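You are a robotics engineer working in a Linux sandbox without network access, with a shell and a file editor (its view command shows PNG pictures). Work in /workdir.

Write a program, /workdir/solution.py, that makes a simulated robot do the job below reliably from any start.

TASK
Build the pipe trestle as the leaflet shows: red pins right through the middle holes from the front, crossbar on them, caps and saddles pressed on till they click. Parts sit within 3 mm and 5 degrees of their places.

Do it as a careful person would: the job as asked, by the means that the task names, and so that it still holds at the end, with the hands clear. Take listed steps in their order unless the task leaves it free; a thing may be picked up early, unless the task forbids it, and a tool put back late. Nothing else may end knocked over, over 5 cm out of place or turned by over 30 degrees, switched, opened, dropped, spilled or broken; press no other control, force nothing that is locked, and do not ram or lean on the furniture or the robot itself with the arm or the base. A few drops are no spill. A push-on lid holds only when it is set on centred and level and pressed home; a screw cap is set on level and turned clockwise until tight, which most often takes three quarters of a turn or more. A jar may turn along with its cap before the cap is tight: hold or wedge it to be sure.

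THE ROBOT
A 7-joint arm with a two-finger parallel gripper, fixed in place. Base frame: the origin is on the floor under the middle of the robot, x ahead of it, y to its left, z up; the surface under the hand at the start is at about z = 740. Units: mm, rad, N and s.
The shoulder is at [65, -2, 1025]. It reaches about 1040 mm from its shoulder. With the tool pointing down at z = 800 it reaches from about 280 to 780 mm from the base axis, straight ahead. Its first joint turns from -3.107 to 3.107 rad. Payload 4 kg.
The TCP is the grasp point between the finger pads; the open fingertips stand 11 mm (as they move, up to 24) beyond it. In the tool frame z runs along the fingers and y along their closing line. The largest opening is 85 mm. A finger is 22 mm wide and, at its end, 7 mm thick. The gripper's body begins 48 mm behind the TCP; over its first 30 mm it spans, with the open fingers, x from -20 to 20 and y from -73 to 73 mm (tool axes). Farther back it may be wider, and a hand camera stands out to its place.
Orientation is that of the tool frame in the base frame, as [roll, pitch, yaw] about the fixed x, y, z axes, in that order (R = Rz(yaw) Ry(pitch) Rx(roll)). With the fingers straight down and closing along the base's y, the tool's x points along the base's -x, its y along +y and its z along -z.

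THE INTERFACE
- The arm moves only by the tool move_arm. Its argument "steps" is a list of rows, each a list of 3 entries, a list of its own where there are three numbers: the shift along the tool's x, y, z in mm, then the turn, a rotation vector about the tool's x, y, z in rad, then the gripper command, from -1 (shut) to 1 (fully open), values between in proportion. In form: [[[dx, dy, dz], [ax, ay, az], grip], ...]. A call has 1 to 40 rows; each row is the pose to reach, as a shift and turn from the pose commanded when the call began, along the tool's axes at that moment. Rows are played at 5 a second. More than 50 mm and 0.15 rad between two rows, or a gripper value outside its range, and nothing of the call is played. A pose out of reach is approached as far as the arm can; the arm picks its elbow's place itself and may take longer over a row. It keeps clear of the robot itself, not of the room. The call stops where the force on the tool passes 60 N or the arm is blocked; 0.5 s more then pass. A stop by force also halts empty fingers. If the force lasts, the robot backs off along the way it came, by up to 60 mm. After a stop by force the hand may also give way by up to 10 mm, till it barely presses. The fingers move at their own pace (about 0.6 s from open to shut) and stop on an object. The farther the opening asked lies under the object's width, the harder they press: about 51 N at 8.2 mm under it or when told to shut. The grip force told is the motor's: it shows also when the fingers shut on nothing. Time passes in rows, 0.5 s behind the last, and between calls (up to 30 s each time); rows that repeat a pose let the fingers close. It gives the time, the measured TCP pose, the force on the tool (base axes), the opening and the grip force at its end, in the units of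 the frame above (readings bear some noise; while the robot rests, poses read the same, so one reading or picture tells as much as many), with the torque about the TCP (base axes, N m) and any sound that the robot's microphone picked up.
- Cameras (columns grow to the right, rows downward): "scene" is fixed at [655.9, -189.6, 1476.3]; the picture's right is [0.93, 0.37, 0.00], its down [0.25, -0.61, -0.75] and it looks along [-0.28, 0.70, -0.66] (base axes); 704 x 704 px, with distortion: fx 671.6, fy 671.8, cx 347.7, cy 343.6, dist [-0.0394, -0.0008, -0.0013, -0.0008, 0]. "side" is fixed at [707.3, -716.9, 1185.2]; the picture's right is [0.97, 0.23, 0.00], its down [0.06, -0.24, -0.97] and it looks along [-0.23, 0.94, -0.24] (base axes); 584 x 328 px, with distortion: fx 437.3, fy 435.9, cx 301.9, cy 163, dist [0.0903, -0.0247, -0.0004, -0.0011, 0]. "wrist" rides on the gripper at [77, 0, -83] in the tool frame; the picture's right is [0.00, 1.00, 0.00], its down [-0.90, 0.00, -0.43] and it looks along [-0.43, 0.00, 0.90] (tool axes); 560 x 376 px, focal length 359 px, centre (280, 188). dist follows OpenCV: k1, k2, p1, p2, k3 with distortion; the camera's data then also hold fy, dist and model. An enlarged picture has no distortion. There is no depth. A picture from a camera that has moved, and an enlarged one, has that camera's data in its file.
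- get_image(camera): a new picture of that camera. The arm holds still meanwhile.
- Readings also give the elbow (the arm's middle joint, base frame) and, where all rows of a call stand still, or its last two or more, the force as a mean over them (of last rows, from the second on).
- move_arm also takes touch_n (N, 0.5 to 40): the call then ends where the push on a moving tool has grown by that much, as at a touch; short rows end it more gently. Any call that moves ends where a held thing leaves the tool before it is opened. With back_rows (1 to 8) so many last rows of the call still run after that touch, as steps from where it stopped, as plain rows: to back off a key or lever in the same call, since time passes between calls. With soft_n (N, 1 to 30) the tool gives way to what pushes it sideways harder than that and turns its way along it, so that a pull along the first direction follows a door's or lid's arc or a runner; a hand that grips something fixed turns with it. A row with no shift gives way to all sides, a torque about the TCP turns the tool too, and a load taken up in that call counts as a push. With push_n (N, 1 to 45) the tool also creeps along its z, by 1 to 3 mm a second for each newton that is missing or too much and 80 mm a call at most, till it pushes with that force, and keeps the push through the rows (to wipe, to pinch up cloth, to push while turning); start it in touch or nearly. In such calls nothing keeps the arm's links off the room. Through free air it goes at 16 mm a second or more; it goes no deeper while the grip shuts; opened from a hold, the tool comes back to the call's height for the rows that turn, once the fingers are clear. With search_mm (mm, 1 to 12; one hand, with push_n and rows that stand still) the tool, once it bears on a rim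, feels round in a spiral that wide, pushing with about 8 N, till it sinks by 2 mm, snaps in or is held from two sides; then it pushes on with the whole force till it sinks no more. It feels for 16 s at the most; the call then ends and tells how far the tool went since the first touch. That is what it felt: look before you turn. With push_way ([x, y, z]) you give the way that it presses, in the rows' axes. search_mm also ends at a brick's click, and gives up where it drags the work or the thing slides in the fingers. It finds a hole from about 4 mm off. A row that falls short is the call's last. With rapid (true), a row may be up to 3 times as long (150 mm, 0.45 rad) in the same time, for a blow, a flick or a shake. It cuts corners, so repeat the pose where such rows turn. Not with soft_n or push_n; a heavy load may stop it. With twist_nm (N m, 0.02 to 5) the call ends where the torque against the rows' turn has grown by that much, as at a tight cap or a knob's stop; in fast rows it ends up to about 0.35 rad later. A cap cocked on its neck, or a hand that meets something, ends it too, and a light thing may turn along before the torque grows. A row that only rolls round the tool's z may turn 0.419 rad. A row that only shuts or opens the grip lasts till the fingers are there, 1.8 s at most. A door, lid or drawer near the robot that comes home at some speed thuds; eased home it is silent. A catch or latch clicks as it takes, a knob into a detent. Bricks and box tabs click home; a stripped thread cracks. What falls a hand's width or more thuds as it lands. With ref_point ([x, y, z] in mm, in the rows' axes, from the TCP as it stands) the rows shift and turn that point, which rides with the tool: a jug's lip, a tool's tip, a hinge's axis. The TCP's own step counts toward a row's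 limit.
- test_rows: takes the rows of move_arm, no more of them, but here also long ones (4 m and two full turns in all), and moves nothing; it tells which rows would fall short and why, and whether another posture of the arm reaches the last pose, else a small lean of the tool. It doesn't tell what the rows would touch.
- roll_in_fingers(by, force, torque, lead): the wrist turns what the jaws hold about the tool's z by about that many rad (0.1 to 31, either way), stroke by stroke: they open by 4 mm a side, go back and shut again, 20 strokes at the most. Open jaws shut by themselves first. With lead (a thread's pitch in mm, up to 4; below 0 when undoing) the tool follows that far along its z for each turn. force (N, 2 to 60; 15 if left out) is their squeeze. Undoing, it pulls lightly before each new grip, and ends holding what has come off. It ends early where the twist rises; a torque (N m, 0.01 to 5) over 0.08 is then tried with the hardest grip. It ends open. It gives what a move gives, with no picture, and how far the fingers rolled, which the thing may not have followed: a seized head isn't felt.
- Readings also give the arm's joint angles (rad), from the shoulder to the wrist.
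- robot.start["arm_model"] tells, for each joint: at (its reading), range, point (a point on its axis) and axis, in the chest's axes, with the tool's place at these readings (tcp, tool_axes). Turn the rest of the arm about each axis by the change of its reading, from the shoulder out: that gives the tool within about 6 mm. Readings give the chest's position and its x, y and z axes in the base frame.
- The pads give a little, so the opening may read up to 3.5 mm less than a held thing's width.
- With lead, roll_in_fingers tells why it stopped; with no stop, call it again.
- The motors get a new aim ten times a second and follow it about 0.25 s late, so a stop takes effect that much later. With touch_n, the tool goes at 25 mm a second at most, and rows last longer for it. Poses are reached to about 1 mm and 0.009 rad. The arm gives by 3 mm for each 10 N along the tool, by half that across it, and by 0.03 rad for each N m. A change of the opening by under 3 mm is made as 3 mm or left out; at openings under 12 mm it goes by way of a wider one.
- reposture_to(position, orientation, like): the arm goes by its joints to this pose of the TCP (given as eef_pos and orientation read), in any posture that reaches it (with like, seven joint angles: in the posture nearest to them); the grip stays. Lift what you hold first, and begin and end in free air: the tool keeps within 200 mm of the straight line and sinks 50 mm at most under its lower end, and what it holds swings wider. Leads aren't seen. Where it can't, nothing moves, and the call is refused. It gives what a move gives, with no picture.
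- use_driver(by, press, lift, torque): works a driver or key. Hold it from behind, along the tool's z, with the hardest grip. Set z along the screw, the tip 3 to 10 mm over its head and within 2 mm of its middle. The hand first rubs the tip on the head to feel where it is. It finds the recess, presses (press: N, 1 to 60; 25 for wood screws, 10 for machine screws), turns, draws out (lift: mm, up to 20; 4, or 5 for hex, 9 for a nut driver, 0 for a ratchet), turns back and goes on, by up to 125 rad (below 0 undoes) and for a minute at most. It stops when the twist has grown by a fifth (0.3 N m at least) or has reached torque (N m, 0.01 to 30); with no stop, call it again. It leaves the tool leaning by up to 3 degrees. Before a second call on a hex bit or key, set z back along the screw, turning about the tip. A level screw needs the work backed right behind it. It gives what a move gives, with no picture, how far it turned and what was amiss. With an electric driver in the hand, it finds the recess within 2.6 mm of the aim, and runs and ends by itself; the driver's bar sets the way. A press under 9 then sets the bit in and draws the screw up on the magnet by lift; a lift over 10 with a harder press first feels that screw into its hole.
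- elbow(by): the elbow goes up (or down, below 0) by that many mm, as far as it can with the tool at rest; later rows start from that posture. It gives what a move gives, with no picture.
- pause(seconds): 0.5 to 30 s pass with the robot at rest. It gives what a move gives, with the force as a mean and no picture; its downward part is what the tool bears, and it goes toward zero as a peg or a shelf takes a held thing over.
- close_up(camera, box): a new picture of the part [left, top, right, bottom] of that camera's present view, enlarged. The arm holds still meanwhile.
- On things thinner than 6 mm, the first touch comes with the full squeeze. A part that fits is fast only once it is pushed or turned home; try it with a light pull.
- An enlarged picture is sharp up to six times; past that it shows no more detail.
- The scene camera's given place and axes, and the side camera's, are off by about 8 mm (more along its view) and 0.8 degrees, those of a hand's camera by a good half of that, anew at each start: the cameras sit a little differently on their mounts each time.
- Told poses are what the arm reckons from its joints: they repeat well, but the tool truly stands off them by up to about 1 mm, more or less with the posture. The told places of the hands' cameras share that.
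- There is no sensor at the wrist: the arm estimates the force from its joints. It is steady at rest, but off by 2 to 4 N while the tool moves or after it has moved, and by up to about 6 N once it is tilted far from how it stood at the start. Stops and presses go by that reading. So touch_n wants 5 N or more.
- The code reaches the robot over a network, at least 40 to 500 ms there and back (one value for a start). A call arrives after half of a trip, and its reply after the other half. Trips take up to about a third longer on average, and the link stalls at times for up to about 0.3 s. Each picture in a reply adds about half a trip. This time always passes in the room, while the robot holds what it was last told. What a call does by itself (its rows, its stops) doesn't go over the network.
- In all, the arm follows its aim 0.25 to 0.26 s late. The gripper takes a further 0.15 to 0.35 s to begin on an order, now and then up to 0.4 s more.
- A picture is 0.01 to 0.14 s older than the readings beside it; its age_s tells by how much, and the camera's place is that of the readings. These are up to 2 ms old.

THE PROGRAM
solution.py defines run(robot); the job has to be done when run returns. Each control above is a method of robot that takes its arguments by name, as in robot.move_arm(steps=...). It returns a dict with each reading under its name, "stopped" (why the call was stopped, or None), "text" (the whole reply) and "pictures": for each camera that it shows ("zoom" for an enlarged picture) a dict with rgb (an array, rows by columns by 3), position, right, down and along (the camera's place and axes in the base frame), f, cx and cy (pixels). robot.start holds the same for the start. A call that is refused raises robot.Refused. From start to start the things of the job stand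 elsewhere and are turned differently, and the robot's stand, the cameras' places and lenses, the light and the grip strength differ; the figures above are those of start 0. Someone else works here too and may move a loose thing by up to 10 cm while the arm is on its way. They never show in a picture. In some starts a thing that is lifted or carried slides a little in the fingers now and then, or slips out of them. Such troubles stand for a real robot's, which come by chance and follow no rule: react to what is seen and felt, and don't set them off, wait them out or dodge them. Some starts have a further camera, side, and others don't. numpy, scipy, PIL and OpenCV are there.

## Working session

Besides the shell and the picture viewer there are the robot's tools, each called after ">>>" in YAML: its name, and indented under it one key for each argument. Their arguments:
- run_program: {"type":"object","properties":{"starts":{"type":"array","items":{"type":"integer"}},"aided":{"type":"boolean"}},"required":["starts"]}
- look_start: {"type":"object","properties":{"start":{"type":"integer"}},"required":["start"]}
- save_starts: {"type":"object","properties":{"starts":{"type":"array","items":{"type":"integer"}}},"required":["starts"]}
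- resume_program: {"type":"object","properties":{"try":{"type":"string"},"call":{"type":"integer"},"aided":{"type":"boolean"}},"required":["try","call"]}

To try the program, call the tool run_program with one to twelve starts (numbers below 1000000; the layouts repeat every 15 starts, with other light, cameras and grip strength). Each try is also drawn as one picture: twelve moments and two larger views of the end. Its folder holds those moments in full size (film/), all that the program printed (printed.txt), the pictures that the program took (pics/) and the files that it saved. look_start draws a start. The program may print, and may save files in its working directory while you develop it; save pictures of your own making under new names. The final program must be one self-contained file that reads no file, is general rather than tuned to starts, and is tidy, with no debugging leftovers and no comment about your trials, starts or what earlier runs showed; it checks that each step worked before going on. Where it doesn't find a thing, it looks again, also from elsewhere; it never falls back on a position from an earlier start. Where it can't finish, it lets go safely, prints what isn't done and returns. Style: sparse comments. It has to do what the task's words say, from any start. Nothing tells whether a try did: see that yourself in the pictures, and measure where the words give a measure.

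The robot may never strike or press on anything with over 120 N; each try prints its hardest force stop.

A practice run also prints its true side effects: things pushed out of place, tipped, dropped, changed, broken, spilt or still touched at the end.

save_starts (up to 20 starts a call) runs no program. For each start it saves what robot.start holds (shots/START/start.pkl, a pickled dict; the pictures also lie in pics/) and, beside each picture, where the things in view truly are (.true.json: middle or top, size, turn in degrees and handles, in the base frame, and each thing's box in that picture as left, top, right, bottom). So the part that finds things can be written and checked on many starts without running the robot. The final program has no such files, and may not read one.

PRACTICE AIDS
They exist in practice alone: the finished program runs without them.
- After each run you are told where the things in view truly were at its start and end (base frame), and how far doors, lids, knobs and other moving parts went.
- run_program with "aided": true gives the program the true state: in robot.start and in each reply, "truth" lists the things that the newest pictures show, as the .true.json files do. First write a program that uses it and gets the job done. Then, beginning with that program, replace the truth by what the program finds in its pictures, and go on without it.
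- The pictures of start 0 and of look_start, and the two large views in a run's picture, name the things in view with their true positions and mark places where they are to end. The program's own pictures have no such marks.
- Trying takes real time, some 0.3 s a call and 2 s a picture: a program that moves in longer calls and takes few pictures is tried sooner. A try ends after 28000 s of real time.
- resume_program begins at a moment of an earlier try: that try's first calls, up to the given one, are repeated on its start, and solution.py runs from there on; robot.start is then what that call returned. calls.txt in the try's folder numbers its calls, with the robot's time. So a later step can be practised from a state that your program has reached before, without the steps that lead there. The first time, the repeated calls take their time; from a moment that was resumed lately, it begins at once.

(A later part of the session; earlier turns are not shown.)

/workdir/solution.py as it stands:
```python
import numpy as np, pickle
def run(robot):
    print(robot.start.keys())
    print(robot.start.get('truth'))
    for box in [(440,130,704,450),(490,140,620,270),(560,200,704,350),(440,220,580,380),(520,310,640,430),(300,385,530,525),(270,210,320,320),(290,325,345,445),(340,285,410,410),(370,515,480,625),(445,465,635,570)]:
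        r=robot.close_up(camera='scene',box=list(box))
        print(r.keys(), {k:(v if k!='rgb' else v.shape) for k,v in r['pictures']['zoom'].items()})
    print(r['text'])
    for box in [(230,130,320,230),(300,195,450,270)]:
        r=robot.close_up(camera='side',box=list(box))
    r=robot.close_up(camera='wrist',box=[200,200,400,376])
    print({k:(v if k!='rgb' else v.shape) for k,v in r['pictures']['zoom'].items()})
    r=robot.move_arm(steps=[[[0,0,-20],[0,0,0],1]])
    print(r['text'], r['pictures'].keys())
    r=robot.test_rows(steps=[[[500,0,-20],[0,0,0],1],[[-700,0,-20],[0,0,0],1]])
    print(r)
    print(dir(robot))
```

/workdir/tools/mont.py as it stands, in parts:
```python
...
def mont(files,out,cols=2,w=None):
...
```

View /tmp/a.png

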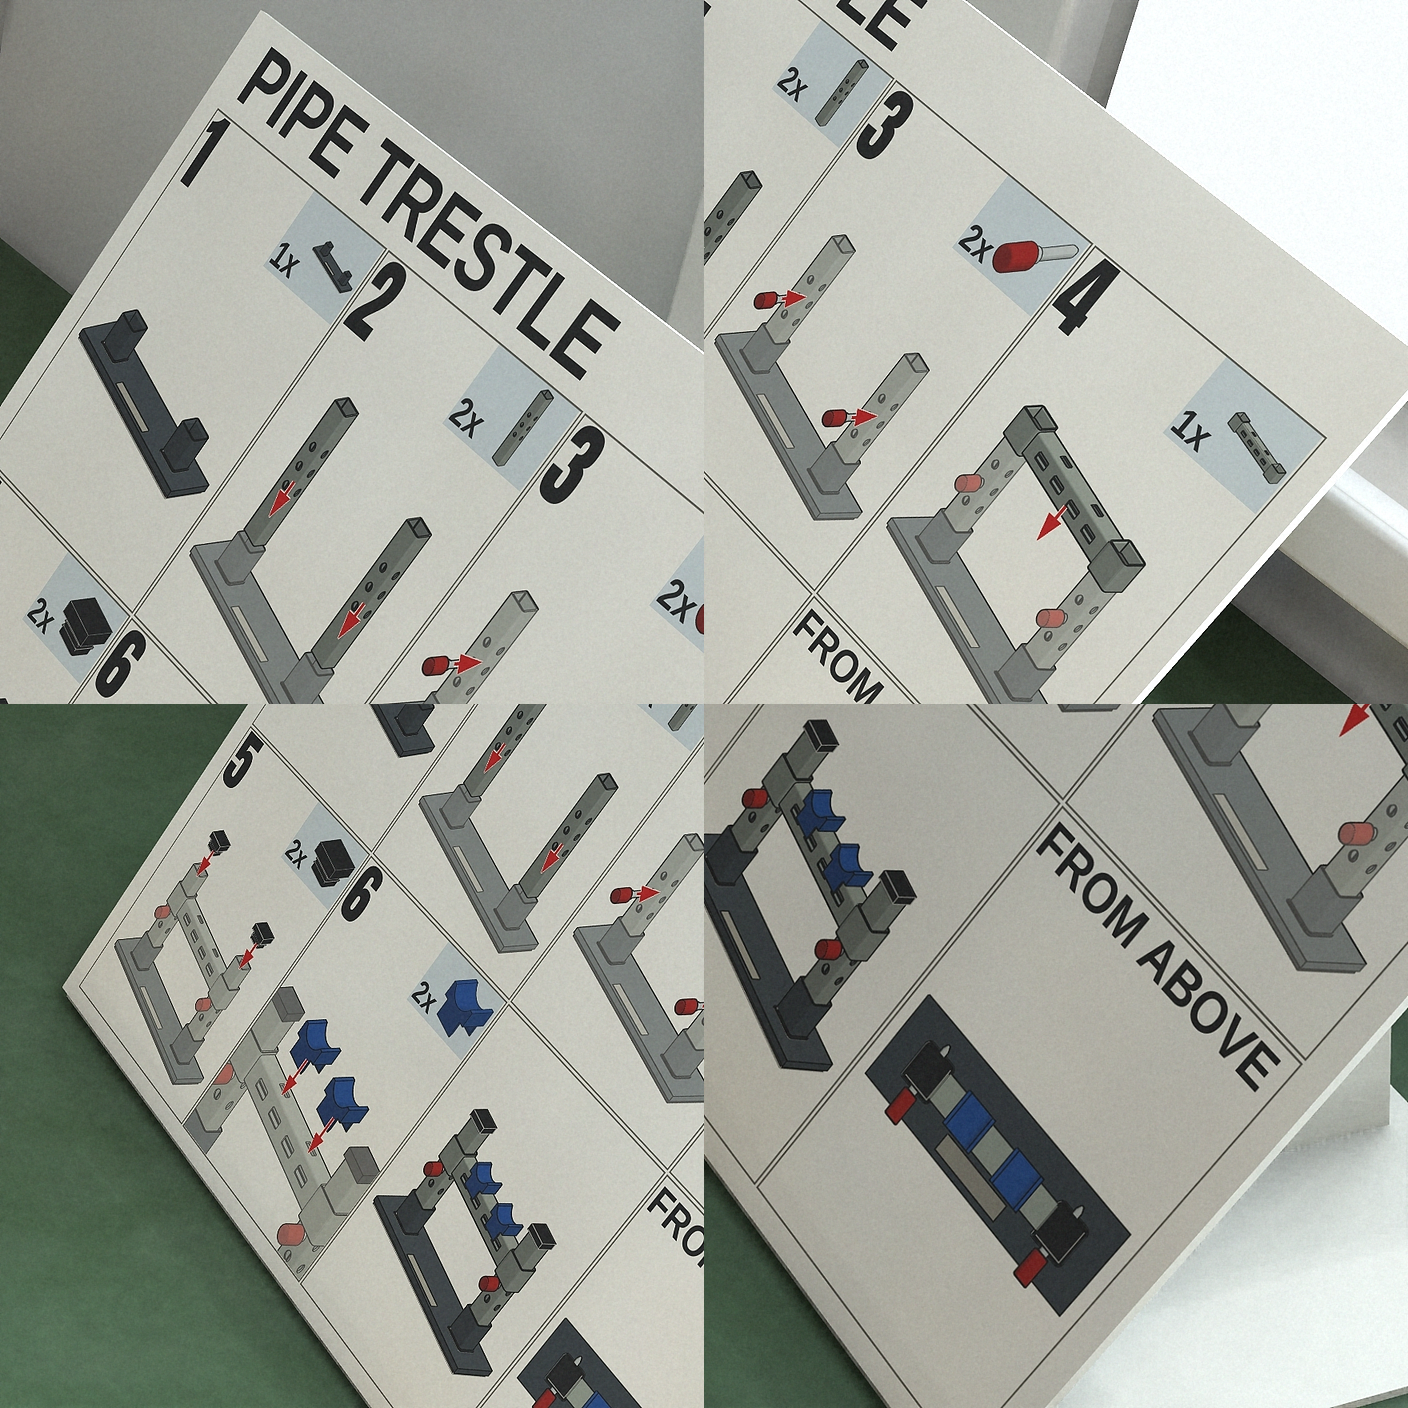

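View /tmp/b.png

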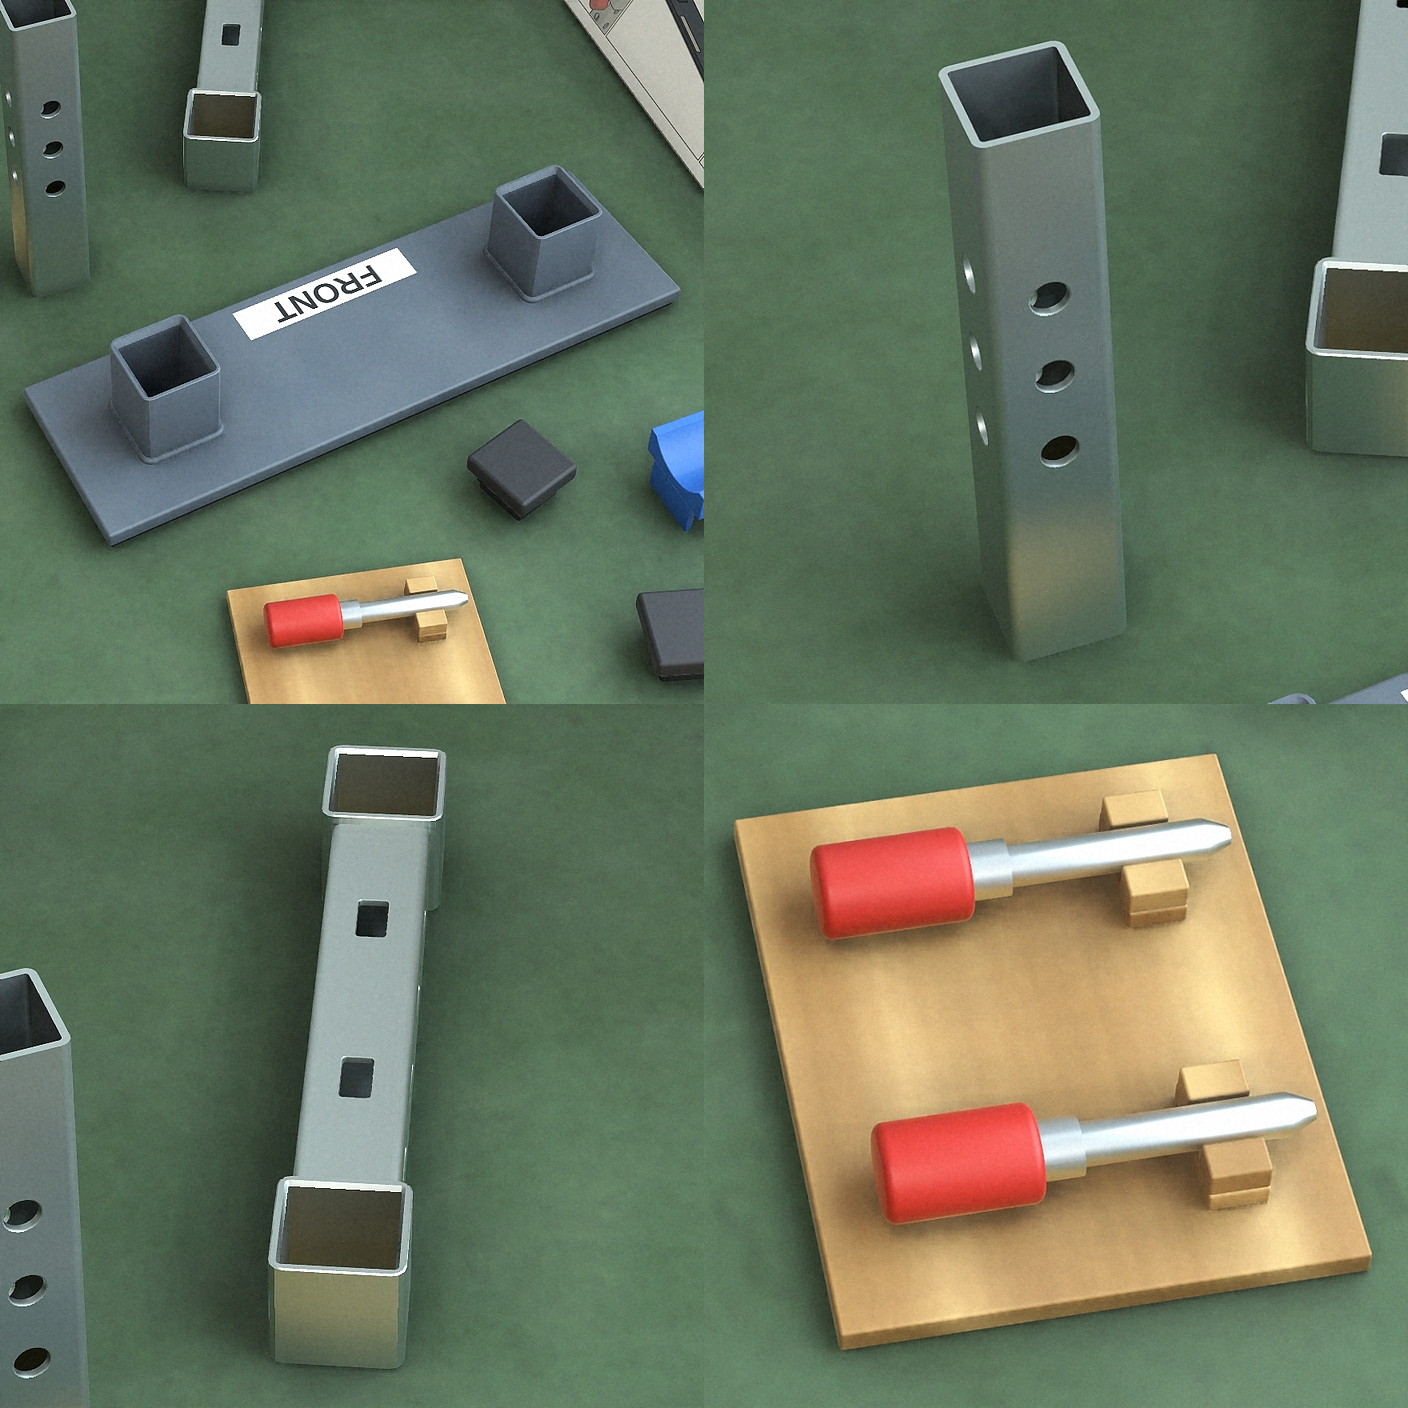

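View /tmp/c.png

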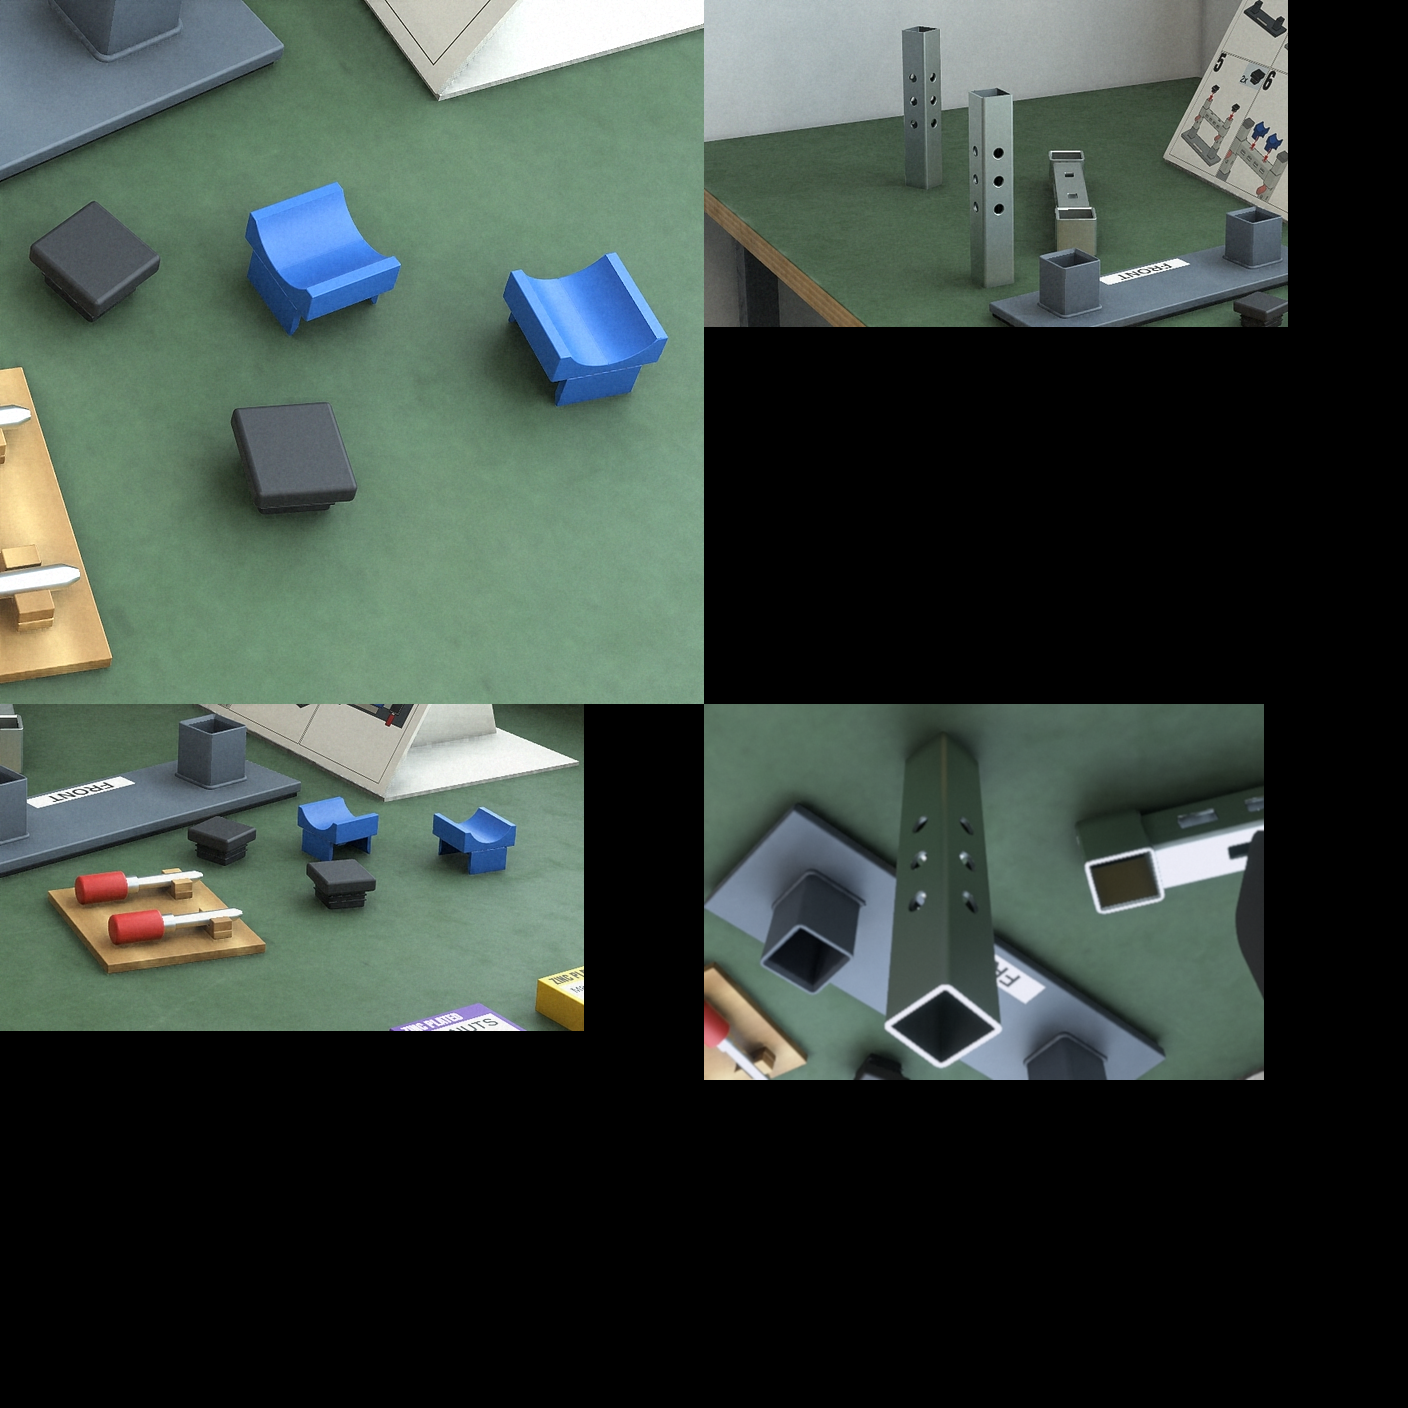

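```bash
cd /workdir; mkdir -p dev; cat > dev/base0.py <<'E'
import numpy as np, pickle, cv2
from scipy.spatial.transform import Rotation as Rot
def rotv(v): return Rot.from_rotvec(v).as_matrix()
def vec(R): return Rot.from_matrix(R).as_rotvec()
def Rz(a): return rotv([0,0,a])
def down(psi,tilt=0.0,roll=0.0):
    return Rz(psi)@np.diag([-1.,1,-1])@rotv([0,tilt,0])@rotv([roll,0,0])
class Arm:
    def __init__(s,robot):
        s.r=robot; s.grip=1.0; s.take(robot.start); s.views=[]
    def take(s,o):
        s.o=o
        s.p=np.array(o['eef_pos'],float); s.R=Rot.from_euler('xyz',o['orientation']).as_matrix()
        s.q=np.array(o['joint angles'])
        return o
    def go(s,p,R=None,grip=None,step=45,astep=0.14,hold=0,**kw):
        R=s.R if R is None else R
        if grip is not None: s.grip=grip
        d=s.R.T@(np.array(p,float)-s.p); w=vec(s.R.T@R)
        n=int(max(1,np.ceil(np.linalg.norm(d)/step),np.ceil(np.linalg.norm(w)/astep)))
        rows=[[list(map(float,d*k/n)),list(map(float,w*k/n)),s.grip] for k in range(1,n+1)]
        rows+=[rows[-1]]*hold
        o=s.take(s.r.move_arm(steps=rows,**kw))
        print('go',np.round(p,1),'err',np.round(s.p-p,1),np.round(vec(R.T@s.R),4),o['stopped'],'F',o['contact_force'],'q',np.round(s.q,2),'w',o['gripper_width'])
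        return o
    def snap(s,tag,cam='wrist',box=None):
        o=s.r.get_image(camera=cam) if box is None else s.r.close_up(camera=cam,box=[int(b) for b in box])
        pic=dict(list(o['pictures'].values())[0]); pic.update(tag=tag,cam=cam,p=s.p.copy(),R=s.R.copy(),q=s.q.copy(),truth=o.get('truth'),width=s.o['gripper_width'],zoom=box is not None)
        s.views.append(pic); return pic
    def save(s,name='views.pkl'):
        pickle.dump(s.views,open(name,'wb'))
def project(pic,X):
    X=np.atleast_2d(X)-pic['position']
    z=X@pic['along']; return np.c_[pic['cx']+pic['f']*(X@pic['right'])/z,pic['cy']+pic['f']*(X@pic['down'])/z]
E
cat dev/base0.py > solution.py; cat >> solution.py <<'E'
def run(robot):
    a=Arm(robot); T=robot.start['truth']
    get=lambda n:[t for t in T if t['name']==n]
    def look(tag,c,psi,dist,tilt=0.0,half=None):
        c=np.array(c,float); R=down(psi,tilt)
        cam=c-dist*(R@np.array([-0.32,0,0.947]))
        p=cam-R@np.array([77,0,-83.])
        if p[2]<935: print('low',p)
        a.go([a.p[0],a.p[1],max(a.p[2],p[2])]) if a.p[2]<p[2]-20 else None
        a.go(p,R)
        pic=a.snap(tag)
        if half:
            u,v=project(pic,c)[0]; h=half*pic['f']/dist
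            a.snap(tag+'_z',box=[max(0,u-h*1.49),max(0,v-h),min(560,u+h*1.49),min(376,v+h)])
    f=get('trestle foot')[0]; az=np.arctan2(f['centre'][1],f['centre'][0]-60)
    for dpsi,tilt,dist in [(0,0,380),(-0.8,0,330),(-1.6,0,330),(-2.4,0,330),(-1.2,-0.3,380),(0,0.3,330),(0,-0.35,400),(0.7,0,330)]:
        look('foot',f['centre'],az+dpsi,dist,tilt)
    for name,half in [('sleeved crossbar',0),('locking pin',45),('post cap',30),('pipe saddle',30),('trestle post',30)]:
        t=get(name)[0]; c=list(t['centre']); az=np.arctan2(c[1],c[0]-60)
        if name=='trestle post': c[2]=905
        for dpsi,tilt in [(0,0),(-1.2,0),(0,-0.4)]:
            look(name,c,az+dpsi,200 if name=='trestle post' else 330,tilt,half)
    a.save()
E
```

```text
(no output)
```

>>> run_program:
  starts: [4]
  aided: true

```text
start 4: the program ran to its end; ended at 72 s after 64 calls; force stops 0; side effects: none; picture: runs/003_start4/film.png
truly, at the start (base frame, mm): trestle foot middle [451.0, 326.0, 767.0], turned 136.0 degrees; sleeved crossbar middle [227.0, 370.0, 758.0], turned 127.0 degrees; trestle post middle [217.0, 266.0, 825.0], turned -104.0 degrees; locking pin middle [545.0, 99.0, 755.0], turned -72.0 degrees; trestle post middle [283.0, 506.0, 825.0], turned 162.0 degrees; locking pin middle [564.0, 42.0, 755.0], turned -72.0 degrees; post cap middle [648.0, 170.0, 750.0], turned 177.0 degrees; pipe saddle middle [687.0, 231.0, 755.0], turned 55.0 degrees; post cap middle [743.0, 181.0, 750.0], turned -73.0 degrees; pipe saddle middle [782.0, 281.0, 755.0], turned -10.0 degrees
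truly, at the end (base frame, mm): trestle foot middle [451.0, 326.0, 767.0], turned 136.0 degrees; sleeved crossbar middle [227.0, 370.0, 758.0], turned 127.0 degrees; trestle post middle [217.0, 266.0, 825.0], turned -104.0 degrees; locking pin middle [545.0, 99.0, 755.0], turned -72.0 degrees; trestle post middle [283.0, 506.0, 825.0], turned 162.0 degrees; locking pin middle [564.0, 42.0, 755.0], turned -72.0 degrees; post cap middle [648.0, 170.0, 750.0], turned 177.0 degrees; pipe saddle middle [687.0, 231.0, 755.0], turned 55.0 degrees; post cap middle [743.0, 181.0, 750.0], turned -73.0 degrees; pipe saddle middle [782.0, 281.0, 755.0], turned -10.0 degrees
truly, parts that move: brown sample box lid flap turns from 90 (shut) to 0 (open) degrees: 0 at the start, 0 to 0 on the way, 0 at the end
1  1.31  1.26] w 85.3
go [179.4 264.5 958.3] err [-0.7  0.6  0.9] [-0.0003 -0.      0.0002] None F [0.7, 1.4, -0.2] q [-0.22  0.7  -2.09  2.4   1.05  1.06  1.87] w 85.3
go [178.7 265.1 984.5] err [-0.2 -0.7 -0.2] [0.002  0.002  0.0028] None F [0.2, 0.7, -0.3] q [-0.26  0.71 -2.17  2.34  0.97  1.14  1.93] w 85.3
go [517.   93.3 984.5] err [ 1.1  0.2 -0.3] [-0.0006  0.008  -0.0032] None F [1.0, 1.1, 0.5] q [-0.49  1.03 -1.66  1.48  1.02  1.7   2.3 ] w 85.3
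go [529.5 123.  984.5] err [-0.3  1.1  0.2] [-0.0056 -0.004  -0.0001] None F [1.0, 0.8, 0.3] q [-0.4   0.87 -1.4   1.43  0.86  1.53  1.19] w 85.3
go [431.6  75.9 955.3] err [-0.4  0.1 -0.1] [ 0.0017 -0.005   0.0025] None F [0.9, 0.8, -1.1] q [-0.86  0.89 -1.88  2.21  1.25  1.25  1.85] w 85.3
go [431.2  76.  979.5] err [ 0.3 -0.3  0.1] [0.001  0.002  0.0028] None F [0.5, 0.3, 0.0] q [-0.88  0.87 -1.93  2.16  1.19  1.29  1.9 ] w 85.3
go [620.5 162.1 979.5] err [-0.3  2.  -1.2] [-0.0016  0.007  -0.0061] None F [0.9, 1.1, 0.0] q [-0.16  1.1  -1.49  1.    1.12  1.76  2.57] w 85.3
go [630.6 192.7 979.5] err [ 0.2 -0.4  1. ] [-0.0016 -0.004  -0.002 ] None F [1.2, 0.1, 0.5] q [-0.07  1.04 -1.31  0.91  1.    1.7   1.42] w 85.3
go [536.8 137.9 950.3] err [-0.4  0.2 -0.8] [ 0.0019 -0.003   0.0008] None F [2.2, 1.7, -0.5] q [-0.58  0.97 -1.65  1.9   1.34  1.25  2.04] w 85.3
go [536.4 138.1 984.5] err [-0.2 -0.9  0.5] [0.0012 0.003  0.0028] None F [0.7, 1.8, -1.0] q [-0.59  0.92 -1.7   1.83  1.26  1.3   2.1 ] w 85.3
go [660.2 221.1 984.5] err [ 0.6 -0.   0.1] [-0.0036 -0.002   0.0004] None F [1.5, 0.2, 1.0] q [ 0.07  1.13 -1.41  0.65  1.17  1.82  2.76] w 85.3
go [668.1 252.4 984.5] err [ 0.3 -0.7 -0.3] [ 0.0016 -0.     -0.0004] None F [1.1, -0.1, -1.0] q [ 0.19  1.14 -1.3   0.48  1.13  1.83  1.62] w 85.3
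go [578.4 191.  955.3] err [-0.1  1.8 -0.3] [-0.0042 -0.003  -0.0015] None F [1.3, 2.8, 0.4] q [-0.41  1.02 -1.6   1.71  1.36  1.28  2.15] w 85.3
go [ 578.3  192.8 1011.4] err [-0.1 -0.5  0.4] [0. 0. 0.] None F [2.2, 1.3, -1.0] q [-0.41  0.96 -1.68  1.6   1.27  1.38  2.23] w 85.3
go [ 223.6  277.2 1011.4] err [-0.4  0.5 -0.1] [ 0.0036  0.002  -0.001 ] None F [0.1, 0.5, 0.1] q [ 0.02  0.79 -1.84  1.87  0.76  1.55  2.19] w 85.3
go [ 229.8  263.9 1011.4] err [0.8 0.6 0.4] [-0.0036  0.002   0.0062] None F [0.4, 1.3, -0.9] q [-0.15  0.48 -1.6   1.89  0.5   1.3   1.37] w 85.3
go [ 202.   240.6 1008.1] err [ 0.9  0.2 -0.5] [-0.0039  0.     -0.0055] None F [-0.4, 1.2, -0.4] q [-0.38  0.76 -2.29  2.29  0.92  1.27  1.94] w 85.3
```

```bash
cd /workdir; head -20 runs/003_start4/printed.txt; ls runs/003_start4; python3 - <<'E'
import pickle,sys,cv2
sys.path.insert(0,'tools'); from mont import mont
V=pickle.load(open('runs/003_start4/views.pkl','rb'))
print([v['tag'] for v in V])
mont([v['rgb'][:,:,::-1] for v in V[:11]],'/tmp/a.png',3)
mont([v['rgb'][:,:,::-1] for v in V[11:] if v['zoom']],'/tmp/b.png',3)
E
```

```text
go [ 416.7  297.4 1043.9] err [ 0.7 -0.5 -0.2] [-0.0016  0.     -0.0066] None F [0.3, 1.8, -0.4] q [ 0.34  0.44 -0.55  1.37  0.22  1.39  2.96] w 85.3
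go [422.6 329.  996.5] err [-0.3  0.4 -0.2] [ 0.0036 -0.002   0.0046] None F [0.8, 0.1, 0.4] q [ 0.52  0.5  -0.36  1.4   0.18  1.28  2.14] w 85.3
go [433.3 348.5 996.5] err [-0.4  0.7  0.3] [0.0016 0.002  0.0076] None F [1.5, -0.1, -0.2] q [ 0.64  0.53 -0.19  1.32  0.1   1.3   1.4 ] w 85.3
go [454.8 354.3 996.5] err [ 0.7 -0.7  0.3] [ 0.0036 -0.     -0.0054] None F [0.3, -0.6, 0.8] q [ 0.74  0.56  0.02  1.24 -0.01  1.34  0.72] w 85.3
go [ 455.5  353.6 1018.3] err [-0.3  0.3 -0. ] [-0.0042  0.002  -0.003 ] None F [0.5, 0.4, -0.9] q [ 0.74  0.55  0.01  1.2  -0.01  1.39  0.72] w 85.3
go [ 342.1  386.2 1018.3] err [ 0.3 -0.2  0.2] [-0.0034 -0.004   0.0005] None F [1.3, -0.2, -0.9] q [ 1.01  0.44 -0.19  1.44  0.39  1.32  1.35] w 85.3
go [482.1 351.9 994.7] err [-0.7  0.1 -0.6] [-0.0037  0.002   0.0004] None F [1.9, 0.5, 0.8] q [ 0.56  0.93 -0.47  0.67  0.32  1.9   2.99] w 85.3
go [ 481.4  352.  1027.4] err [ 0.5 -0.4 -0.7] [ 0.0014 -0.002   0.0019] None F [2.2, 1.0, -0.4] q [ 0.58  0.93 -0.46  0.56  0.33  2.    3.  ] w 85.3
go [ 336.3  230.4 1027.4] err [-0.5 -0.3  0.9] [0.0017 0.006  0.0032] None F [0.7, 0.6, -0.7] q [-1.12  0.17 -1.93  2.03  0.26  0.84  2.91] w 85.3
go [446.  297.8 996.5] err [ 0.2  1.7 -0.1] [-0.0016 -0.002   0.0004] None F [1.2, 1.5, -0.4] q [ 0.01  1.05 -1.69  1.39  1.07  1.76  3.06] w 85.3
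go [215.2 343.9 987.5] err [-0.8 -1.7  0.6] [ 0.0016 -0.005   0.0002] None F [1.5, 0.4, -0.1] q [ 0.25  0.83 -1.67  1.78  0.83  1.5   2.25] w 85.3
go [198.4 371.5 987.5] err [ 0.8 -0.2 -0.8] [ 0.0004 -0.     -0.0056] None F [3.1, 1.6, -0.1] q [ 0.38  0.61 -1.32  1.71  0.61  1.31  1.26] w 85.3
go [179.4 264.5 958.3] err [-0.7  0.6  0.9] [-0.0003 -0.      0.0002] None F [0.7, 1.4, -0.2] q [-0.22  0.7  -2.09  2.4   1.05  1.06  1.87] w 85.3
go [178.7 265.1 984.5] err [-0.2 -0.7 -0.2] [0.002  0.002  0.0028] None F [0.2, 0.7, -0.3] q [-0.26  0.71 -2.17  2.34  0.97  1.14  1.93] w 85.3
go [517.   93.3 984.5] err [ 1.1  0.2 -0.3] [-0.0006  0.008  -0.0032] None F [1.0, 1.1, 0.5] q [-0.49  1.03 -1.66  1.48  1.02  1.7   2.3 ] w 85.3
go [529.5 123.  984.5] err [-0.3  1.1  0.2] [-0.0056 -0.004  -0.0001] None F [1.0, 0.8, 0.3] q [-0.4   0.87 -1.4   1.43  0.86  1.53  1.19] w 85.3
go [431.6  75.9 955.3] err [-0.4  0.1 -0.1] [ 0.0017 -0.005   0.0025] None F [0.9, 0.8, -1.1] q [-0.86  0.89 -1.88  2.21  1.25  1.25  1.85] w 85.3
go [431.2  76.  979.5] err [ 0.3 -0.3  0.1] [0.001  0.002  0.0028] None F [0.5, 0.3, 0.0] q [-0.88  0.87 -1.93  2.16  1.19  1.29  1.9 ] w 85.3
go [620.5 162.1 979.5] err [-0.3  2.  -1.2] [-0.0016  0.007  -0.0061] None F [0.9, 1.1, 0.0] q [-0.16  1.1  -1.49  1.    1.12  1.76  2.57] w 85.3
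go [630.6 192.7 979.5] err [ 0.2 -0.4  1. ] [-0.0016 -0.004  -0.002 ] None F [1.2, 0.1, 0.5] q [-0.07  1.04 -1.31  0.91  1.    1.7   1.42] w 85.3
calls.txt
film
film.png
pics
printed.txt
solution.py
views.pkl
['foot', 'foot', 'foot', 'foot', 'foot', 'foot', 'foot', 'foot', 'sleeved crossbar', 'sleeved crossbar', 'sleeved crossbar', 'locking pin', 'locking pin_z', 'locking pin', 'locking pin_z', 'locking pin', 'locking pin_z', 'post cap', 'post cap_z', 'post cap', 'post cap_z', 'post cap', 'post cap_z', 'pipe saddle', 'pipe saddle_z', 'pipe saddle', 'pipe saddle_z', 'pipe saddle', 'pipe saddle_z', 'trestle post', 'trestle post_z', 'trestle post', 'trestle post_z', 'trestle post', 'trestle post_z']
```

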